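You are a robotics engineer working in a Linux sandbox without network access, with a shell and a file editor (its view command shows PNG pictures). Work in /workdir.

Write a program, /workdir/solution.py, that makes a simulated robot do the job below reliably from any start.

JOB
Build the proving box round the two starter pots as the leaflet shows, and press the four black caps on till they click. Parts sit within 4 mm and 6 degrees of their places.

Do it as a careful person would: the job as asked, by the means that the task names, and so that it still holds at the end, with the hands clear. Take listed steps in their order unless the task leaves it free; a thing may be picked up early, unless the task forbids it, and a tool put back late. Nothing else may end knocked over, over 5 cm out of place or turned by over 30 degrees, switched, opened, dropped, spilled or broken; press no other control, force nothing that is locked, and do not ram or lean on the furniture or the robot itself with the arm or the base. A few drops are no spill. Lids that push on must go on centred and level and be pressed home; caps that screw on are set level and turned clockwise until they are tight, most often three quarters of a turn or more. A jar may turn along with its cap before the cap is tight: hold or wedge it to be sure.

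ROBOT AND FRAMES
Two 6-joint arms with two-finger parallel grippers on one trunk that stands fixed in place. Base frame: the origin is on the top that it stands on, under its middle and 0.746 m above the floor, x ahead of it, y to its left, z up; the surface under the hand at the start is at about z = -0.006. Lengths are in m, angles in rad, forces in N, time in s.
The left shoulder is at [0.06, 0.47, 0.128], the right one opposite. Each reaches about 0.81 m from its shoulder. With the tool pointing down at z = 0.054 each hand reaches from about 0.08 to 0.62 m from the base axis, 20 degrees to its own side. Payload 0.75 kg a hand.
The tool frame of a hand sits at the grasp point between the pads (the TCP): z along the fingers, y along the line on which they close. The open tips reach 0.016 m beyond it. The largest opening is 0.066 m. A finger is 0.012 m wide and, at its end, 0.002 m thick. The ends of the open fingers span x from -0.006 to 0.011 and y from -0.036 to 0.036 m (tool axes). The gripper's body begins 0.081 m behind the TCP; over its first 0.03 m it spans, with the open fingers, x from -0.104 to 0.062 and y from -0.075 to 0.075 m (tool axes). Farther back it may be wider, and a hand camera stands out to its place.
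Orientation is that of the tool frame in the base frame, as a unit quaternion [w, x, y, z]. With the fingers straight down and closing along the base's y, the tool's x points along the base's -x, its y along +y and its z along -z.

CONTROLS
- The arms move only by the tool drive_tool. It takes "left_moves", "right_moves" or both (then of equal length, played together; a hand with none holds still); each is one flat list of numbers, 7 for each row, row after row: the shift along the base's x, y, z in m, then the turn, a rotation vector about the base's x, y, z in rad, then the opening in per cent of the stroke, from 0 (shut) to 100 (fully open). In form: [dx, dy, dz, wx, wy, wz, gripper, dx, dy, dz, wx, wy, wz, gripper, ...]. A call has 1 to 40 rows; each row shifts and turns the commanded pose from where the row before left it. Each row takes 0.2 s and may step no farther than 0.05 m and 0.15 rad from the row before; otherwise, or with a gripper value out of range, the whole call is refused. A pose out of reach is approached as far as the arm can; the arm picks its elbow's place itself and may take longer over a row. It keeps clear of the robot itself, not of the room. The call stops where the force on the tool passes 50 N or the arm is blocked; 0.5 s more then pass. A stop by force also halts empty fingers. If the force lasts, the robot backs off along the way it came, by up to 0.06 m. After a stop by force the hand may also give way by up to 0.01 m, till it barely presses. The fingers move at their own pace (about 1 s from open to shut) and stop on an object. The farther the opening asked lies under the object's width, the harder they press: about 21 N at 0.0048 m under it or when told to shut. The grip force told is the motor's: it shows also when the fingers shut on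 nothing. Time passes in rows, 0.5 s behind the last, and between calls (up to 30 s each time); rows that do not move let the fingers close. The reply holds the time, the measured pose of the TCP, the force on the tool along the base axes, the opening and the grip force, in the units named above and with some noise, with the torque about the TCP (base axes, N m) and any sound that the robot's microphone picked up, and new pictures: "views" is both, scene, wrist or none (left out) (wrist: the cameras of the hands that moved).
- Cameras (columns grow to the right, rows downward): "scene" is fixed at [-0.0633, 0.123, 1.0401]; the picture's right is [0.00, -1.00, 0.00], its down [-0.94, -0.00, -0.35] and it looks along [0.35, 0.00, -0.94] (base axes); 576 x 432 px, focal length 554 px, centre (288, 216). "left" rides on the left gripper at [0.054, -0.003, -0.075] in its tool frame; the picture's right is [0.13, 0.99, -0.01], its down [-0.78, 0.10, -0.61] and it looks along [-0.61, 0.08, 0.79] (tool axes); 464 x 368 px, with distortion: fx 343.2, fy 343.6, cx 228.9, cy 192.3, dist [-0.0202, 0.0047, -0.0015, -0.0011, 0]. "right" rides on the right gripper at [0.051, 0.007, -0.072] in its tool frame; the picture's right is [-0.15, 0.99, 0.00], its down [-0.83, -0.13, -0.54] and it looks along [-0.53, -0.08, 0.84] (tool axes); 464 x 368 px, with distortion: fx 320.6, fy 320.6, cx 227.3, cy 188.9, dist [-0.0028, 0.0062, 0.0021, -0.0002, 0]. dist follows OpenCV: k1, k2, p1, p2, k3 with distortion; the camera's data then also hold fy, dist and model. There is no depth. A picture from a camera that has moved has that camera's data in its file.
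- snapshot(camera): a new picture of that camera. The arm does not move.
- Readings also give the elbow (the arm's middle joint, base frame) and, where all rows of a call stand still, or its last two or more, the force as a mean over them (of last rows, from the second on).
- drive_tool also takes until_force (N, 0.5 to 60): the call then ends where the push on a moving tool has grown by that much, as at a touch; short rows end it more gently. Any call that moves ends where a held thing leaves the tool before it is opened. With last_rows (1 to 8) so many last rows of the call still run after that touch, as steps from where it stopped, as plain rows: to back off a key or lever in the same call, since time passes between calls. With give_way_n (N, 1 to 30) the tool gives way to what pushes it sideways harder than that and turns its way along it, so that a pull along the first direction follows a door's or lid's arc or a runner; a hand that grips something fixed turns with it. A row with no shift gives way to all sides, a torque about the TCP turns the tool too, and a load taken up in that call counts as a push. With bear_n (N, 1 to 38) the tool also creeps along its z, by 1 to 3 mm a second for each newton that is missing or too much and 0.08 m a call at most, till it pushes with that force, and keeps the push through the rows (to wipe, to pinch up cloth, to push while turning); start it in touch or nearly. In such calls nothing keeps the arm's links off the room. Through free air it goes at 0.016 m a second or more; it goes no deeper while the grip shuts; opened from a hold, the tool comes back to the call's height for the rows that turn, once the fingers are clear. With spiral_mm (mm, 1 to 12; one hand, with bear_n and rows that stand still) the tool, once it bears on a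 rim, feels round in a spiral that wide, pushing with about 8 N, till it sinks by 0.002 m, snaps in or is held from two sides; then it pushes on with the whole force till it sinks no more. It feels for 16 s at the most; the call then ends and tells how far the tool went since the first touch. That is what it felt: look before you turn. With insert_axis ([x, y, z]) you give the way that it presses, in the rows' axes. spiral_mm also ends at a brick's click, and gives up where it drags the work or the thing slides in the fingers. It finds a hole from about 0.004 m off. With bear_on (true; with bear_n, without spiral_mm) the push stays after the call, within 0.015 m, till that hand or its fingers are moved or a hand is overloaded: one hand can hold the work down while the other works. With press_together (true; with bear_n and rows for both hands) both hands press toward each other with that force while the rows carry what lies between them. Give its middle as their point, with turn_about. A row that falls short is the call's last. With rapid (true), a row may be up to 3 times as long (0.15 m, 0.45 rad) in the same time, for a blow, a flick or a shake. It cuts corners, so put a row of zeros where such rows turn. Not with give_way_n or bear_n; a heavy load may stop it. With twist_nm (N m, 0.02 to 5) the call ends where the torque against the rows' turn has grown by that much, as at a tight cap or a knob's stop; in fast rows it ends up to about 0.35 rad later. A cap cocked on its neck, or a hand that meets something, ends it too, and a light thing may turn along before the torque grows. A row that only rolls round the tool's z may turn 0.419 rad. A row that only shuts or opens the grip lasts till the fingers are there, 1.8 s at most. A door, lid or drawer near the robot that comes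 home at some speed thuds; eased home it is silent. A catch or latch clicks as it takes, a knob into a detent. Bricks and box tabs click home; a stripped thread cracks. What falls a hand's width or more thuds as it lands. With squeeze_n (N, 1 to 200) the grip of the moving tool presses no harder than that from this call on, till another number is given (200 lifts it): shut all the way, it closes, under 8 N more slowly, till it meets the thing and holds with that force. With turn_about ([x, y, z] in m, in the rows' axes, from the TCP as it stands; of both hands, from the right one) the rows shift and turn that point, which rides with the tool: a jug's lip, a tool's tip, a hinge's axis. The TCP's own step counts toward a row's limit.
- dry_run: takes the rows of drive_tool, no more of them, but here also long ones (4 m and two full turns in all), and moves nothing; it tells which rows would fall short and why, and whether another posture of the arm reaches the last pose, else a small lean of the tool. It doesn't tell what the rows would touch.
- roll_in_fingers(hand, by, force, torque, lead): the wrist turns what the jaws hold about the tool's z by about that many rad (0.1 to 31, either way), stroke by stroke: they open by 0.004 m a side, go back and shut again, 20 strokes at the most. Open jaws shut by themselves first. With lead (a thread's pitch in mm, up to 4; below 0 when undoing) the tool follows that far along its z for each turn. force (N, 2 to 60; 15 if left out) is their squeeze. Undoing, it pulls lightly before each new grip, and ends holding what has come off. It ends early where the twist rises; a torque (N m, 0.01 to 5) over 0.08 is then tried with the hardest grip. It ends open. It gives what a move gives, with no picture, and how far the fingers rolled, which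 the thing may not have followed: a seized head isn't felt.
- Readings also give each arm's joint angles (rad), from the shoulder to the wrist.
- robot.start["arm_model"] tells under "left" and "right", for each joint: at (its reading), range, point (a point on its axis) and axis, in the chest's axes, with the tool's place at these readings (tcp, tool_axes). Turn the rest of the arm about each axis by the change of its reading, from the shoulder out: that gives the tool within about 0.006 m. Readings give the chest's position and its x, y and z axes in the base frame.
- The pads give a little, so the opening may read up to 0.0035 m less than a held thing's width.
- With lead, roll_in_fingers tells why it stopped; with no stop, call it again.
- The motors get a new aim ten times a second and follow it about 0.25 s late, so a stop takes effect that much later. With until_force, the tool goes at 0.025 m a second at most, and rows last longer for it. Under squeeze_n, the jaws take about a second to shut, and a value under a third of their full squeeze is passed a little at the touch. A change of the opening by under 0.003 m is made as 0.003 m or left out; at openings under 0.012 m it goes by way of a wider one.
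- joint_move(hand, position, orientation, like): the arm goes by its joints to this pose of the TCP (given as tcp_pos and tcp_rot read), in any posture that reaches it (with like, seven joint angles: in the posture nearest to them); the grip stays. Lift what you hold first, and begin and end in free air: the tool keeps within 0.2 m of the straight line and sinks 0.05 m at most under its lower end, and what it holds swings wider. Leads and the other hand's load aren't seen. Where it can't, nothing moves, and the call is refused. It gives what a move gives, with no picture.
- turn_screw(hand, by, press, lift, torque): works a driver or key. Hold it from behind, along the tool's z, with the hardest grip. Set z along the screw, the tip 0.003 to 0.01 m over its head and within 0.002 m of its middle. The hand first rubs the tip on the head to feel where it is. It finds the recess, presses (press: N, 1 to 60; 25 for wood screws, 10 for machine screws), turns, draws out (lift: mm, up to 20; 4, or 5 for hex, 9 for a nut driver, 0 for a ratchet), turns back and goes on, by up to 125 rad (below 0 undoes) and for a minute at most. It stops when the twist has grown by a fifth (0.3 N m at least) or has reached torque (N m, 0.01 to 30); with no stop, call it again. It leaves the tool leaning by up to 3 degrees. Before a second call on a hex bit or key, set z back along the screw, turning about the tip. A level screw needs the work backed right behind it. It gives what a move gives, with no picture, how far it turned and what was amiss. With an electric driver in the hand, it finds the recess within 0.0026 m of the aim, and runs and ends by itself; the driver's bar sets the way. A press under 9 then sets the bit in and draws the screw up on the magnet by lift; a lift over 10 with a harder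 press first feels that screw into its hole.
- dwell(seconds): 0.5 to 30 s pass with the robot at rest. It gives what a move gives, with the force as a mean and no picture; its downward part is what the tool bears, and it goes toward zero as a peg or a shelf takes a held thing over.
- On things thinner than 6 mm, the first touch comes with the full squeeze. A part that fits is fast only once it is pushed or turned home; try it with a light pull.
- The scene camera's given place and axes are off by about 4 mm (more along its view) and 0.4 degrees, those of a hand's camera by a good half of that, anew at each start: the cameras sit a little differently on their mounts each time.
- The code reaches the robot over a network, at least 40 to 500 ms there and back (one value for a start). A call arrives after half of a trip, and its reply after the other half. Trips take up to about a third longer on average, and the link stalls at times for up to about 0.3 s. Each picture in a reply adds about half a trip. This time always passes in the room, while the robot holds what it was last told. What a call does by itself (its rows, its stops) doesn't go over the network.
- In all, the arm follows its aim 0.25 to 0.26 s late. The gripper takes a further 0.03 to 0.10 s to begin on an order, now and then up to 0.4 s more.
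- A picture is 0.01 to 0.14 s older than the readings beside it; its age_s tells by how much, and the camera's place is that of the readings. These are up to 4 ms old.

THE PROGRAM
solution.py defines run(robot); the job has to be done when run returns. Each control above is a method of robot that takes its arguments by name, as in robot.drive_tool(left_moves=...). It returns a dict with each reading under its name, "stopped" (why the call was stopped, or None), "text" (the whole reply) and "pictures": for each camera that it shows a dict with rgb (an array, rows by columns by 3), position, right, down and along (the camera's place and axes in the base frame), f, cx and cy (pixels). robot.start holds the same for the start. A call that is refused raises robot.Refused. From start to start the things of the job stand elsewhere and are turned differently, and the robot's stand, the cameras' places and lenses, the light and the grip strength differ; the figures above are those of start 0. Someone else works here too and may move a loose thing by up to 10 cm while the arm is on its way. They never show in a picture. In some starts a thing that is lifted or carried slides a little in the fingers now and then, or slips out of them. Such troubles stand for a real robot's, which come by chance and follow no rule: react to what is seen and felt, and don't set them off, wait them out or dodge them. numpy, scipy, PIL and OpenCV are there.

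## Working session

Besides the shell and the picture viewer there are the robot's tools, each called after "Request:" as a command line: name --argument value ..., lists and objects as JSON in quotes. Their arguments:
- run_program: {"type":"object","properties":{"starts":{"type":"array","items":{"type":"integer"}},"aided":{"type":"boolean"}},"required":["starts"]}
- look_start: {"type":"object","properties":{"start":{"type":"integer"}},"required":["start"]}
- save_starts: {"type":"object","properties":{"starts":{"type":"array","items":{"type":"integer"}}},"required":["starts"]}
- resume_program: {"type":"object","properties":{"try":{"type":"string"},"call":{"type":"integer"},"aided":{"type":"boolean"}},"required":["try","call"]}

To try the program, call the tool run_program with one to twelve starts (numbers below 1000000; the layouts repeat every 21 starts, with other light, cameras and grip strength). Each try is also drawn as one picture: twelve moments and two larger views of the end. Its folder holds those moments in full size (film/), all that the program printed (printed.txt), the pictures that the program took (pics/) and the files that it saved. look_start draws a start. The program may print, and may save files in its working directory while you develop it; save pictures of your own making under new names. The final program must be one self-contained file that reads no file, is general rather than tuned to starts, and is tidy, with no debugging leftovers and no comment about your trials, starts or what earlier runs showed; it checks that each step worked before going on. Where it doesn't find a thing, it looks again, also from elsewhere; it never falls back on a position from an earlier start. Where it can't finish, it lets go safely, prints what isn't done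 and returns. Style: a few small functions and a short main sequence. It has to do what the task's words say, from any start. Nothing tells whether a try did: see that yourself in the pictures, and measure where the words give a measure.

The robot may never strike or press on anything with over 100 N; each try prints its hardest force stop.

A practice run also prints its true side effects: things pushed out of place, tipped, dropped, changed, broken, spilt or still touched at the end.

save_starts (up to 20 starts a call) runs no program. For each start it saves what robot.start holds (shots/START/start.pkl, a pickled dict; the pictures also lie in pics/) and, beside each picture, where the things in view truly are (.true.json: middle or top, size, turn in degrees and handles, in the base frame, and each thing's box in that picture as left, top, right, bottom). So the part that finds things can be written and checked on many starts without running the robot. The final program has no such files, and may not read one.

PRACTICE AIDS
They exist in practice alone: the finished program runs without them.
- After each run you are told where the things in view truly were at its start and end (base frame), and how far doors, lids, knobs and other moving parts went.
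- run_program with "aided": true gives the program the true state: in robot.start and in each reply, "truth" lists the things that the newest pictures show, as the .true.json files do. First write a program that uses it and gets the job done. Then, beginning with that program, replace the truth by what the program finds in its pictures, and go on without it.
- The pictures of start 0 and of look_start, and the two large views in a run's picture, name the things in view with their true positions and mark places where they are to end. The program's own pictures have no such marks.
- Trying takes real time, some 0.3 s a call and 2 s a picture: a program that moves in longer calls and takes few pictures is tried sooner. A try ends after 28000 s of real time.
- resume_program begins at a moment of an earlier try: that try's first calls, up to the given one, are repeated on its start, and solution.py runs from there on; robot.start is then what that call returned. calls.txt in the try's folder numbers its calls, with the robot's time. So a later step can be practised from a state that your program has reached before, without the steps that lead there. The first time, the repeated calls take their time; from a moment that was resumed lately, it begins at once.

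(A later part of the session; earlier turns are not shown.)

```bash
cat > build.py <<'E'
import glob,sys,re
src=''.join(open(f).read() for f in sorted(glob.glob('/workdir/src/[a-y]_*.py')))
open('/workdir/core.py','w').write(src)
E
cat > dbg.py <<'E'
import os; os.system('python3 /workdir/build.py')
from core import *
from tools import *
import time
np.set_printoptions(precision=2,suppress=True,linewidth=170)
def overlay(v,bodies,k=2,crop=None,gain=1,flip=True):
    im=up((255*np.clip(v.rgb*gain/255,0,1)**.8).astype(np.uint8),k); U=[]
    for b in bodies:
        e=visible_edges(v,b)
        for p,a,w in zip(e.pixels,e.along,e.weight):
            c=(p+.5)*k-.5; cv2.line(im,tuple(np.round((c-a*1)*16).astype(int)),tuple(np.round((c+a*1)*16).astype(int)),(0,255,255),1,cv2.LINE_AA,4)
    if crop is not None:
        c=(v.project(crop[0])*k).astype(int); h=crop[1]; c=np.clip(c,h,v.size*k-h).astype(int); im=im[c[1]-h:c[1]+h,c[0]-h:c[0]+h]
    return np.ascontiguousarray(im[::-1,::-1]) if v.arm and flip else im
SH={'proving box base':'BASE','water dish':'DISH','pot shelf':'SHELF','rye starter pot':'RYE','wheat starter pot':'WHEAT','corner post':'POST','window pane':'PANE','end panel':'PANEL','proving box lid':'LID','dial thermometer':'THERMOMETER','post cap':'CAP'}
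E
cat > t9.py <<'E'
from dbg import *
import core,sys
def build(path,start=None,verbose=True):
    L=pickle.load(open(path,'rb'))
    if start is not None:
        s0=load(start); s0['truth']=json.load(open(f'shots/{start}/pics/000_scene.true.json'))['things']; L=[s0]+L
    w=World(); A={n:ArmModel(w,n,L[0]) for n in('left','right')}
    s=L[0]['truth'][0]['size'][0]/.22
    w.size.value=np.array([s])
    for t in L[0]['truth']:
        sh=getattr(core,SH[t['name']]); b=Body(w,[Link(w)],sh,True); b.t=t; b.name=SH[t['name']]
        R=rot(EZ*t['yaw']*DEG)
        if t['tilt']>170: R=R@rot(EX*np.pi)
        elif t['tilt']>45: continue
        b.put(frame(t['centre']-R@sh.middle*s+EZ*(-.005-L[0]['truth'][0]['foot_top_z'][0]),R),w.table)
        b.loosen((1,1,.6*(sh is not BASE)),(t['tilt'],t['tilt'],.6),frame(b.middle)); w.bodies.append(b)
    base=w.bodies[0]; V=[]
    for i,r in enumerate(L):
        for a in A.values(): a.read(r)
        for n,p in r['pictures'].items():
            if n in A:
                v=A[n].view(p,Link(w)); v.i=i; V.append(v)
                if i==0:
                    f=fit([v],A[n].fingers); 
                    if verbose: print('fingers',n,round(f.support,2),round(f.surprise,1))
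    o=[]
    for v in sorted(V,key=lambda v:-visible_edges(v,base).weight.sum()):
        f=fit([v],[base]); o.append('%.2f/%d/%.1f'%(f.support,f.amount,f.surprise))
    if verbose: print(*o)
    return w,A,V
if __name__=='__main__':
    t0=time.time(); w,A,V=build('runs/002_start0/log.pkl',0); print(time.time()-t0)
    for b in w.bodies[1:]:
        f=fit(V,[b],.2); print(b.name,'%.2f/%d/%.1f'%(f.support,f.amount,f.surprise),1000*(b.middle-b.t['centre']))
    print(time.time()-t0,w.scale,[a.errors.value*1000 for a in A.values()])
    save(grid([overlay(v,w.bodies) for v in V if v.i in(12,14,15,18)],2),'pics/a.png')
E
python3 t9.py
```

```text
fingers right 0.74 1.7
fingers left 0.68 1.3
0.88/322/0.9 0.89/304/1.0 0.84/264/1.4 0.89/232/1.1 0.90/185/1.9 0.88/146/1.5 0.78/68/0.7 0.93/16/1.3 0.93/21/1.3 0.78/21/1.4 0.85/13/1.0 0.90/13/0.5 0.93/4/0.4 0.88/8/1.4 0.00/0/0.0 0.00/0/0.0 0.00/0/0.0 0.00/0/0.0 0.00/0/0.0 0.00/0/0.0 0.00/0/0.0 0.00/0/0.0 0.00/0/0.0 0.00/0/0.0 0.00/0/0.0 0.00/0/0.0 0.00/0/0.0 0.00/0/0.0 0.00/0/0.0
0.6704347133636475
DISH 0.81/81/2.8 [ 1.29 -1.73  0.75]
SHELF 0.71/794/5.5 [ 1.84 -1.64 -2.37]
RYE 0.65/131/2.9 [ 1.37 -0.69 -1.41]
WHEAT 0.61/278/2.5 [ 0.72 -0.67 -0.41]
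POST 0.76/536/2.9 [ 0.22  0.76 -0.69]
POST 0.74/617/2.5 [-0.    0.59 -0.71]
POST 0.74/403/1.8 [-0.24  0.21 -0.87]
POST 0.74/341/2.3 [-0.44 -0.26 -0.88]
PANE 0.44/564/4.8 [ 0.05 -0.76 -0.83]
PANEL 0.62/581/4.7 [ 0.23 -0.29 -2.24]
PANE 0.53/545/4.0 [-0.04 -0.23 -0.55]
PANEL 0.59/457/3.4 [ 0.01 -0.1  -2.01]
LID 0.61/767/6.6 [ 0.3  -1.55 -0.13]
CAP 0.82/34/0.7 [ 0.04  0.28 -1.68]
2.7992186546325684 1.0281317137180392 [array([  5.15, -15.03,   7.52, -30.35, -25.63,  10.55,   0.  ,   1.44,   1.25,  -2.73,   5.61,   0.05]), array([  0.68,   2.25,   8.93,  -5.8 ,   0.62, -68.33,   0.  ,  -0.2 ,  -2.3 ,   2.45,   1.3 ,  -0.21])]
```

View /workdir/pics/a.png

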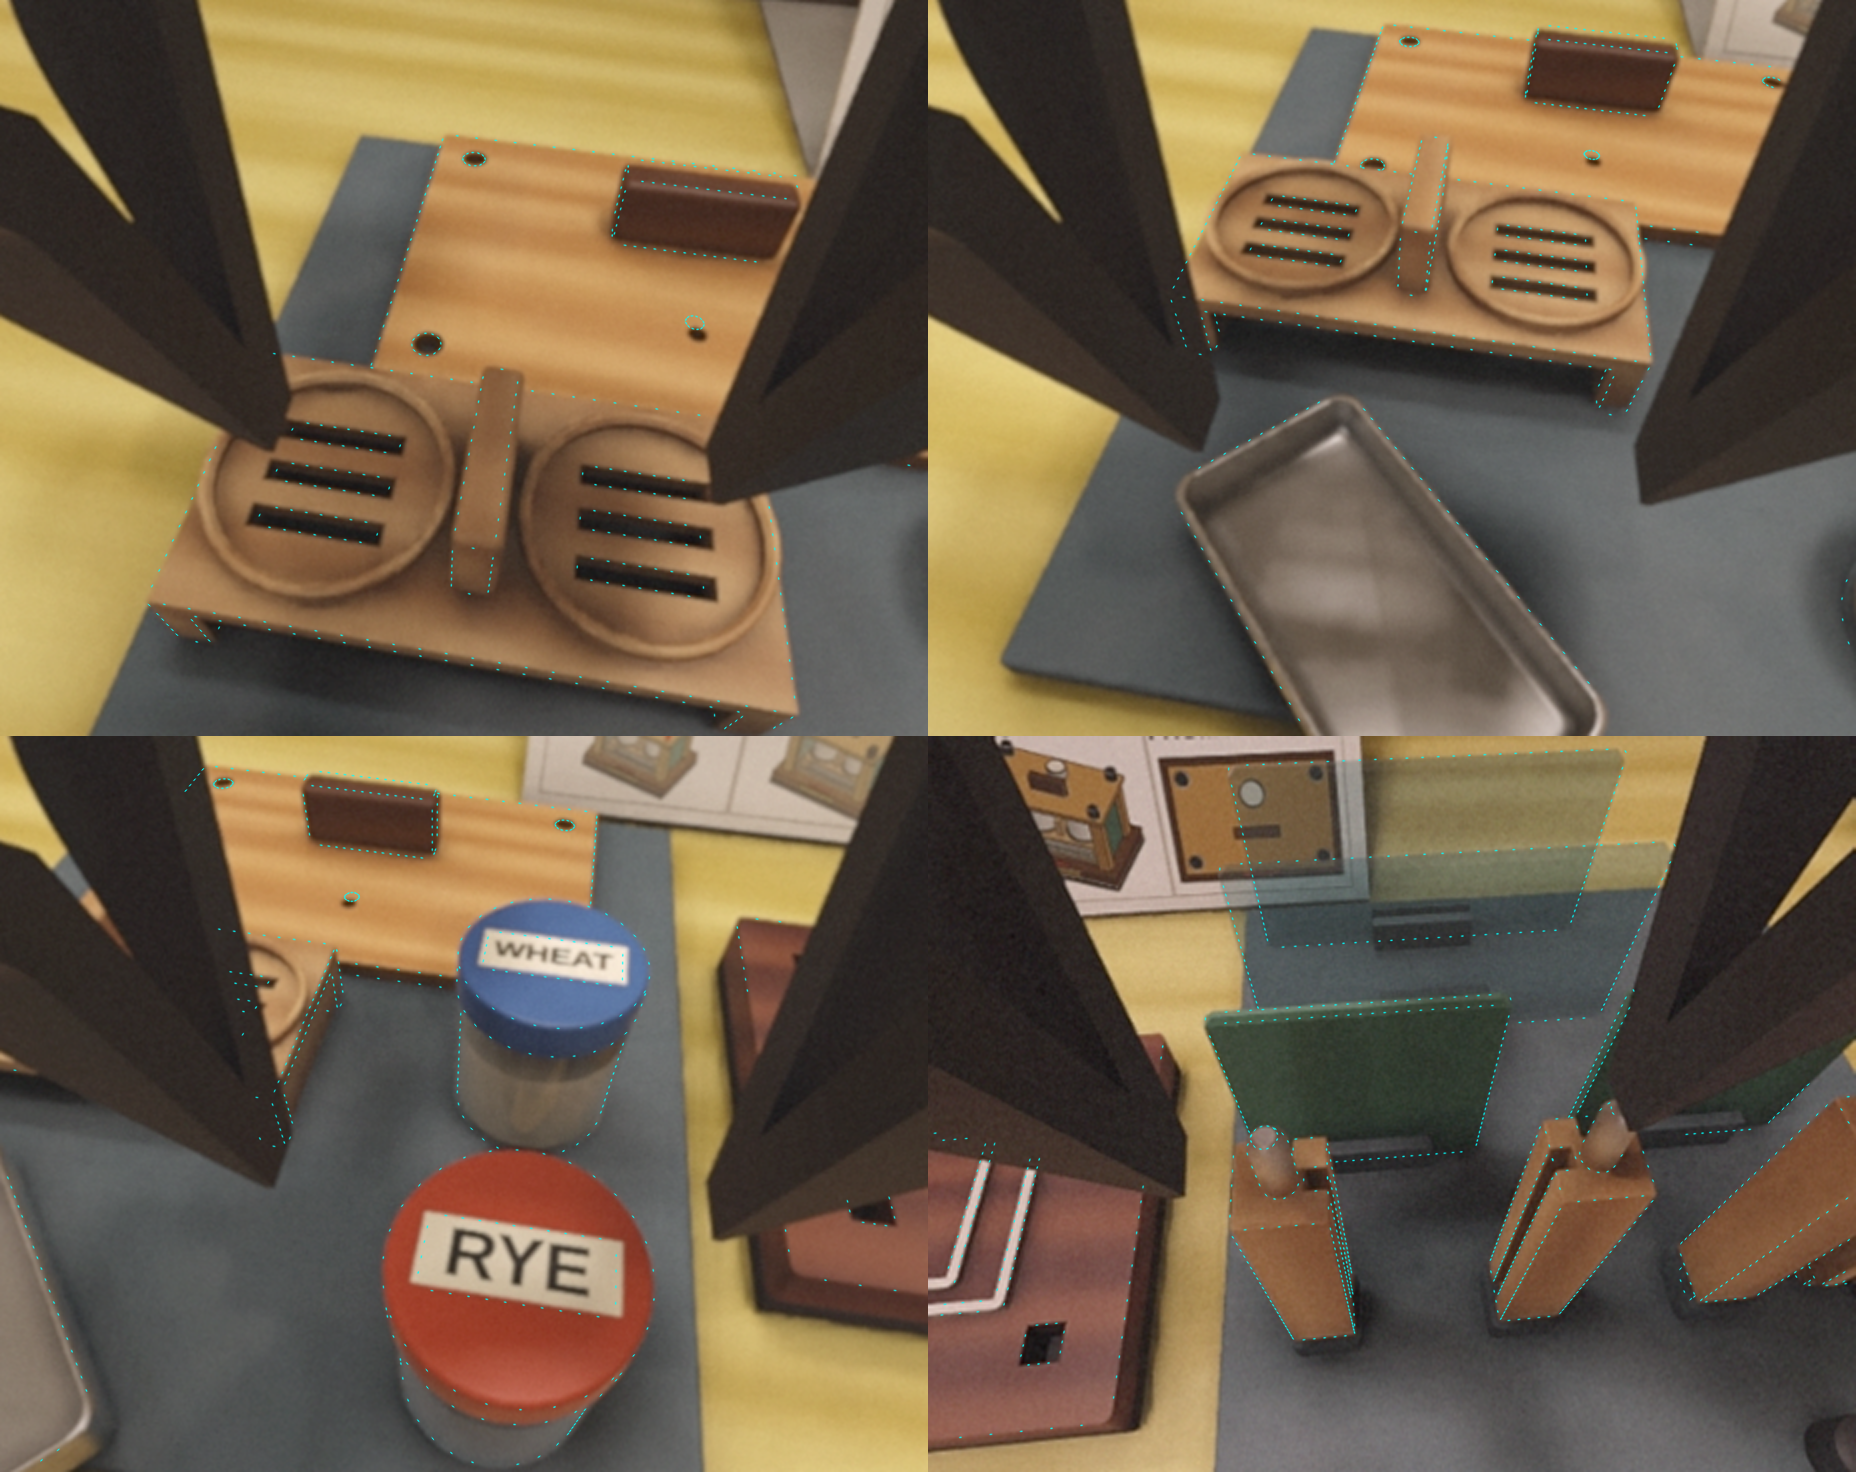

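```bash
cd /workdir && ls && cat build.py && wc -l src/* && cat src/a_math.py src/b_shapes.py
```

```text
build.py
core.py
dbg.py
pics
pnp18.pkl
pnp19.pkl
runs
shots
solution.py
src
start0
t1.py
t2.py
t3.py
t4.py
t5.py
t6.py
t7.py
t8.py
t9.py
tools.py
import glob,sys,re
src=''.join(open(f).read() for f in sorted(glob.glob('/workdir/src/[a-y]_*.py')))
open('/workdir/core.py','w').write(src)
  146 src/a_math.py
  165 src/b_shapes.py
  163 src/c_world.py
  235 src/d_vision.py
   67 src/e_arm.py
   48 src/kin.py
  824 total
"""Builds the proving box round the two starter pots with two soft arms.

Every part has a model made of convex pieces. The edges of these models are fitted to the
pictures, and one Kalman filter holds the parts' poses together with the errors of the arms
and cameras. One hand carries a part while the camera of the other one watches it.
"""
import os

os.environ.setdefault("OPENBLAS_NUM_THREADS", "1")

import itertools
import math
from types import SimpleNamespace

import cv2
import numpy as np
from scipy.spatial import ConvexHull
from scipy.spatial.transform import Rotation
from scipy.special import ndtr

cv2.setNumThreads(1)

MM = 0.001
DEG = math.pi / 180
EX, EY, EZ = np.eye(3)
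RANDOM = np.random.default_rng(0)
norm = np.linalg.norm


class Trouble(Exception):
    """A step did not work."""


# ---------------------------------------------------------------- geometry

def unit(vectors):
    return vectors / (norm(vectors, axis=-1, keepdims=True) + 1e-12)


def rot(vector):
    return cv2.Rodrigues(np.asarray(vector, float))[0]


def rotvec(matrix):
    return Rotation.from_matrix(matrix[:3, :3]).as_rotvec()


def frame(position=(0, 0, 0), axes=None):
    pose = np.eye(4)
    pose[:3, 3] = position
    if axes is not None:
        pose[:3, :3] = axes
    return pose


def turn(vector):
    return frame(axes=rot(vector))


def inverse(pose):
    return frame(-pose[:3, 3] @ pose[:3, :3], pose[:3, :3].T)


def apply(pose, points):
    return np.asarray(points) @ pose[:3, :3].T + pose[:3, 3]


def difference(goal, pose):
    """The shift and the turn, along and about the base axes, that lead from pose to goal."""
    return np.r_[goal[:3, 3] - pose[:3, 3], rotvec(goal[:3, :3] @ pose[:3, :3].T)]


def stepped(pose, step):
    return frame(pose[:3, 3] + step[:3], rot(step[3:]) @ pose[:3, :3])


def raised(pose, height):
    return frame(height * EZ) @ pose


def adjoint(pose):
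    x, y, z = pose[:3, 3]
    matrix = np.zeros((6, 6))
    matrix[:3, :3] = matrix[3:, 3:] = pose[:3, :3]
    matrix[:3, 3:] = np.array([[0, -z, y], [z, 0, -x], [-y, x, 0]]) @ pose[:3, :3]
    return matrix


# ---------------------------------------------------------------- kinematics

UPPER_ARM, FOREARM, HAND = np.array([0.0595, 0, 0.3]), 0.3, 0.1998
JOINT_AXES = (2, 1, 1, 2, 1, 2)
JOINT_PLACES = ((0, 0, 0), (0, 0, 0), UPPER_ARM, (0, 0, FOREARM), (0, 0, 0), (0, 0, 0))
DOWN = np.diag([-1.0, 1.0, -1.0])


def joint_frames(shoulder, angles):
    """The frames of the six joints and, last, of the tool."""
    pose, frames = frame(shoulder), []
    for (x, y, z), axis, angle in zip(JOINT_PLACES, JOINT_AXES, angles):
        c, s = math.cos(angle), math.sin(angle)
        if axis == 2:
            pose = pose @ [[c, -s, 0, x], [s, c, 0, y], [0, 0, 1, z], [0, 0, 0, 1]]
        else:
            pose = pose @ [[c, 0, s, x], [0, 1, 0, y], [-s, 0, c, z], [0, 0, 0, 1]]
        frames.append(pose)
    return frames + [pose @ frame(HAND * EZ)]


def tool_pose(shoulder, angles):
    return joint_frames(shoulder, angles)[-1]


def jacobian(shoulder, angles, point=(0, 0, 0)):
    frames = joint_frames(shoulder, angles)
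    axes = np.array([pose[:3, axis] for pose, axis in zip(frames, JOINT_AXES)])
    levers = point - np.array([pose[:3, 3] for pose in frames[:6]])
    return np.hstack([np.cross(axes, levers), axes]).T


def joint_angles(shoulder, pose):
    """The elbow-up posture that puts the tool at pose, or None."""
    x, y, z = pose[:3, 3] - HAND * pose[:3, 2] - shoulder
    upper, crook = math.hypot(*UPPER_ARM), math.atan2(UPPER_ARM[0], UPPER_ARM[2])
    cosine = (x * x + y * y + z * z - upper ** 2 - FOREARM ** 2) / (2 * upper * FOREARM)
    if abs(cosine) > 1:
        return None
    bend, waist = math.acos(cosine), math.atan2(y, x)
    pitch = math.atan2(math.hypot(x, y), z) - math.atan2(FOREARM * math.sin(bend), upper + FOREARM * cosine)
    wrist = (rot(EZ * waist) @ rot(EY * (pitch + bend))).T @ pose[:3, :3]
    return np.array([waist, pitch - crook, bend + crook, math.atan2(wrist[1, 2], wrist[0, 2]),
                     math.atan2(math.hypot(wrist[0, 2], wrist[1, 2]), wrist[2, 2]),
                     math.atan2(wrist[2, 1], -wrist[2, 0])])


def gravity_torques(shoulder, angles):
    """Roughly what the arm's own weight puts on each joint."""
    frames = joint_frames(shoulder, angles)
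    masses = ((1, (0.02, 0, 0.22), 0.8), (2, (0, 0, 0.19), 0.73), (5, (-0.01, 0, 0.09), 0.87))
    torques = np.zeros(6)
    for link, middle, mass in masses:
        for joint in range(link + 1):
            lever = apply(frames[link], middle) - frames[joint][:3, 3]
            axis = frames[joint][:3, JOINT_AXES[joint]]
            torques[joint] += 9.81 * mass * (lever[0] * axis[1] - lever[1] * axis[0])
    return torques


# ---------------------------------------------------------------- shapes

# Log brightness, red less green and green less blue of each material, and how much they vary.
MATERIALS = {
    "unknown": ((-0.6, 0.1, 0.2), (1.5, 0.6, 0.6)),
    "table": ((-0.3, 0.12, 0.45), (0.3, 0.1, 0.25)),
    "mat": ((-0.9, -0.15, -0.1), (0.3, 0.08, 0.08)),
    "holder": ((-1.3, -0.12, -0.1), (0.35, 0.08, 0.08)),
    "black": ((-1.7, 0.0, -0.03), (0.35, 0.1, 0.1)),
    "walnut": ((-1.05, 0.28, 0.08), (0.3, 0.12, 0.1)),
    "beech": ((-0.6, 0.28, 0.45), (0.35, 0.1, 0.2)),
    "groove": ((-1.5, 0.2, 0.2), (0.35, 0.12, 0.15)),
    "white": ((0.0, 0.0, 0.0), (0.25, 0.05, 0.06)),
    "steel": ((-0.6, 0.0, 0.0), (0.5, 0.07, 0.1)),
    "green": ((-1.15, -0.45, 0.25), (0.35, 0.15, 0.15)),
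    "red": ((-0.75, 0.9, 0.0), (0.3, 0.25, 0.2)),
    "blue": ((-0.7, -0.55, -0.5), (0.3, 0.2, 0.15)),
    "jar": ((-0.75, 0.03, 0.08), (0.35, 0.1, 0.12)),
    "glass": ((-0.95, -0.27, -0.15), (0.3, 0.1, 0.1)),
}
MATERIAL = {name: number for number, name in enumerate(MATERIALS)}
COLOURS, COLOUR_SPREADS = np.array(list(MATERIALS.values())).transpose(1, 0, 2)


def piece(corners, material, face=None, sharp=True, margin=1.5):
    """A convex piece (mm). Only sharp pieces lend their edges; with face, only that face's."""
    return SimpleNamespace(corners=np.array(corners, float) * MM, material=MATERIAL[material],
                           face=face, sharp=sharp, margin=margin * MM)


def span(middle, half):
    return middle - half, middle + half


def block(x, y, z, material, **options):
    ranges = [span(0, side) if np.isscalar(side) else side for side in (x, y, z)]
    return piece(list(itertools.product(*ranges)), material, **options)


def drum(radius, z, material, at=(0, 0), **options):
    radii = np.broadcast_to(radius, len(z))
    sides = 12 if max(radii) < 6 else 20 if max(radii) < 20 else 28
    angles = np.arange(sides) * 2 * math.pi / sides
    radii = radii * (1 + 3.3 / sides ** 2)
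    corners = [(at[0] + r * math.cos(a), at[1] + r * math.sin(a), h) for r, h in zip(radii, z) for a in angles]
    return piece(corners, material, **options)


def hull_faces(corners):
    """The planes of a convex piece, and its edges as (end, end, plane, plane)."""
    hull = ConvexHull(corners)
    normals = hull.equations[:, :3]
    firsts, face_of = np.unique((normals @ normals.T > 1 - 1e-7).argmax(1), return_inverse=True)
    edges = [(*corners[np.intersect1d(hull.simplices[a], hull.simplices[b])], face_of[a], face_of[b])
             for a, others in enumerate(hull.neighbors) for b in others if face_of[a] < face_of[b]]
    return hull.equations[firsts], edges


class Shape:
    """A union of convex pieces with points spread along their edges."""

    def __init__(self, *pieces):
        self.pieces = pieces
        planes, rows = [], []
        for number, item in enumerate(pieces):
            faces, edges = hull_faces(item.corners)
            for start, end, a, b in edges if item.sharp else ():
                if item.face is None or max(faces[[a, b], :3] @ item.face) > 0.999:
                    rows += self.edge_rows(start, end, item.margin, len(planes) + a, len(planes) + b, len(rows))
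            planes += [(*face, number) for face in faces]
        self.planes, self.owner = np.array(planes)[:, :4], np.array(planes)[:, 4].astype(int)
        self.firsts = np.searchsorted(self.owner, np.arange(len(pieces)))
        self.materials = np.array([item.material for item in pieces])
        rows = np.array(rows).reshape(-1, 9)
        self.points, self.strides = rows[:, :3], rows[:, 3:6]
        self.faces, self.lines = rows[:, 6:8].astype(int), rows[:, 8].astype(int)
        self.corners = np.vstack([item.corners for item in pieces])
        self.low, self.high = self.corners.min(0), self.corners.max(0)
        self.middle, self.radius = (self.low + self.high) / 2, norm(self.high - self.low) / 2

    @staticmethod
    def edge_rows(start, end, margin, face_a, face_b, line):
        length = norm(end - start)
        used = max(length - 2 * margin, min(length, 3 * MM))
        count = int(np.clip(round(used / (3.5 * MM)), 1, 24))
        stride = unit(end - start) * used / count
        return [(*((start + end) / 2 + stride * (k - (count - 1) / 2)), *stride, face_a, face_b, line)
                for k in range(count)]

    def cast(self, eye, rays):
        """How far each ray goes till it meets the shape, and the plane that it meets."""
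        reach, met = np.full(len(rays), np.inf), np.zeros(len(rays), int)
        slabs = (np.stack([self.low, self.high]) - eye)[:, None] / (rays + 1e-12)
        near = np.flatnonzero(np.maximum(slabs.min(0).max(1), 0) <= slabs.max(0).min(1))
        if len(near):
            rates = (self.planes[:, :3] @ rays[near].T + 1e-12).astype(np.float32)
            times = -(self.planes @ np.append(eye, 1)).astype(np.float32)[:, None] / rates
            entries, exits = np.where(rates < 0, times, -np.inf), np.where(rates < 0, np.inf, times)
            for first, last in zip(self.firsts, [*self.firsts[1:], len(self.planes)]):
                entry = entries[first:last].max(0)
                hit = (entry > 0) & (entry <= exits[first:last].min(0)) & (entry < reach[near])
                reach[near[hit]], met[near[hit]] = entry[hit], first + entries[first:last, hit].argmax(0)
        return reach, met

    def distance(self, points):
        """A lower bound of each point's distance from the shape; negative inside."""
        heights = points @ self.planes[:, :3].T + self.planes[:, 3]
        return np.maximum.reduceat(heights, self.firsts, axis=1).min(1)


def fence(x, y, width, z, material, **options):
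    """Four walls with these outer half sizes."""
    return [block(*sides, z, material, **options) for sign in (-1, 1)
            for sides in ((x, span(sign * (y - width / 2), width / 2)), (span(sign * (x - width / 2), width / 2), y))]


def top_mark(x, y, height, material):
    return block(x, y, (height - 0.2, height + 0.05), material, face=EZ)


def round_hole(radius, height, at):
    return drum(radius, (height - 0.2, height + 0.05), "black", at, face=EZ)


def pot_shape(colour):
    return Shape(drum(25, (0, 51), "jar"), drum(26.5, (51, 62), colour), top_mark(19, 8, 62, "white"))


def finger_shape(side):
    blade = [(8, 0, 17), (-2, 0, 17), (8, 1.2, 17), (-2, 1.2, 17),
             (24.6, 8.5, -66), (-30, 8.2, -66), (26.7, 32, -66), (-30, 32, -66)]
    return Shape(piece(np.array(blade) * (1, side, 1), "black"),
                 piece(np.array([(16, 8, -30), (16, 30, -30), (24, 4, -50), (27, 13, -46), (27, 60, -46),
                                 (27, 60, -66), (-30, 60, -66), (-30, 9, -66)]) * (1, side, 1), "black", sharp=False))


CORNERS = ((-85, -50), (85, -50), (85, 50), (-85, 50))
BOARD, TENON, POST_TOP, LID_TOP, SHELF_TOP, MAT_TOP = 30.5, 16, 114, 6, 26, 10
VENT = (0, 25)

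BASE = Shape(block(110, 75, (0, BOARD), "walnut", face=EZ, margin=4),
             *fence(54.2, 30.2, 3.4, (BOARD, 35), "white", face=EZ, margin=5),
             *fence(72.2, 39.2, 3.4, (BOARD, 35), "white", face=EZ, margin=5),
             *[top_mark(span(x, 6.1), span(y, 6.1), BOARD, "black") for x, y in CORNERS])
DISH = Shape(block(50, 26, (0, 17), "steel", face=EZ, margin=7))
SHELF = Shape(block(68, 35, (21, SHELF_TOP), "beech"), block(4, 22, (SHELF_TOP, 50), "beech"),
              *[block(span(x, 4), span(y, 4), (0, 21), "beech") for x in (-64, 64) for y in (-31, 31)],
              *[top_mark(span(x, 14), span(y, 2.5), SHELF_TOP, "black") for x in (-37, 37) for y in (-12, 0, 12)])
RYE, WHEAT = pot_shape("red"), pot_shape("blue")
POST = Shape(block(10, 10, (TENON, POST_TOP), "beech"), block(5.6, 5.6, (0, TENON), "beech"),
             drum((4, 4, 2.5), (POST_TOP, 129, 133), "steel"),
             block((9.8, 10.05), 2.8, (TENON, POST_TOP), "groove", face=EX),
             block(2.8, (9.8, 10.05), (TENON, POST_TOP), "groove", face=EY),
             top_mark((5, 10), 2.8, POST_TOP, "groove"), top_mark(2.8, (5, 10), POST_TOP, "groove"))
PANEL = Shape(block(44, 2, (0, 97), "green", margin=4))
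PANE = Shape(block(79, 2, (0, 97), "glass", margin=4))
LID = Shape(block(100, 65, (0, LID_TOP), "beech"), block(28, span(-15, 6), (LID_TOP, 34), "walnut", margin=3),
            *[round_hole(4.6, LID_TOP, corner) for corner in CORNERS], round_hole(3, LID_TOP, VENT))
CAP = Shape(drum((10, 10, 8), (0, 15, 17), "black"))
THERMOMETER = Shape(drum(16, (42, 56), "steel"), drum((1, 2.5, 2.5), (0, 4, 42), "steel"))
LEFT_MAT = Shape(block(135, 160, (0, MAT_TOP), "mat", face=EZ, margin=5))
RIGHT_MAT = Shape(block(140, 170, (0, MAT_TOP), "mat", face=EZ, margin=5))
FINGERS = {side: finger_shape(side) for side in (-1, 1)}
```

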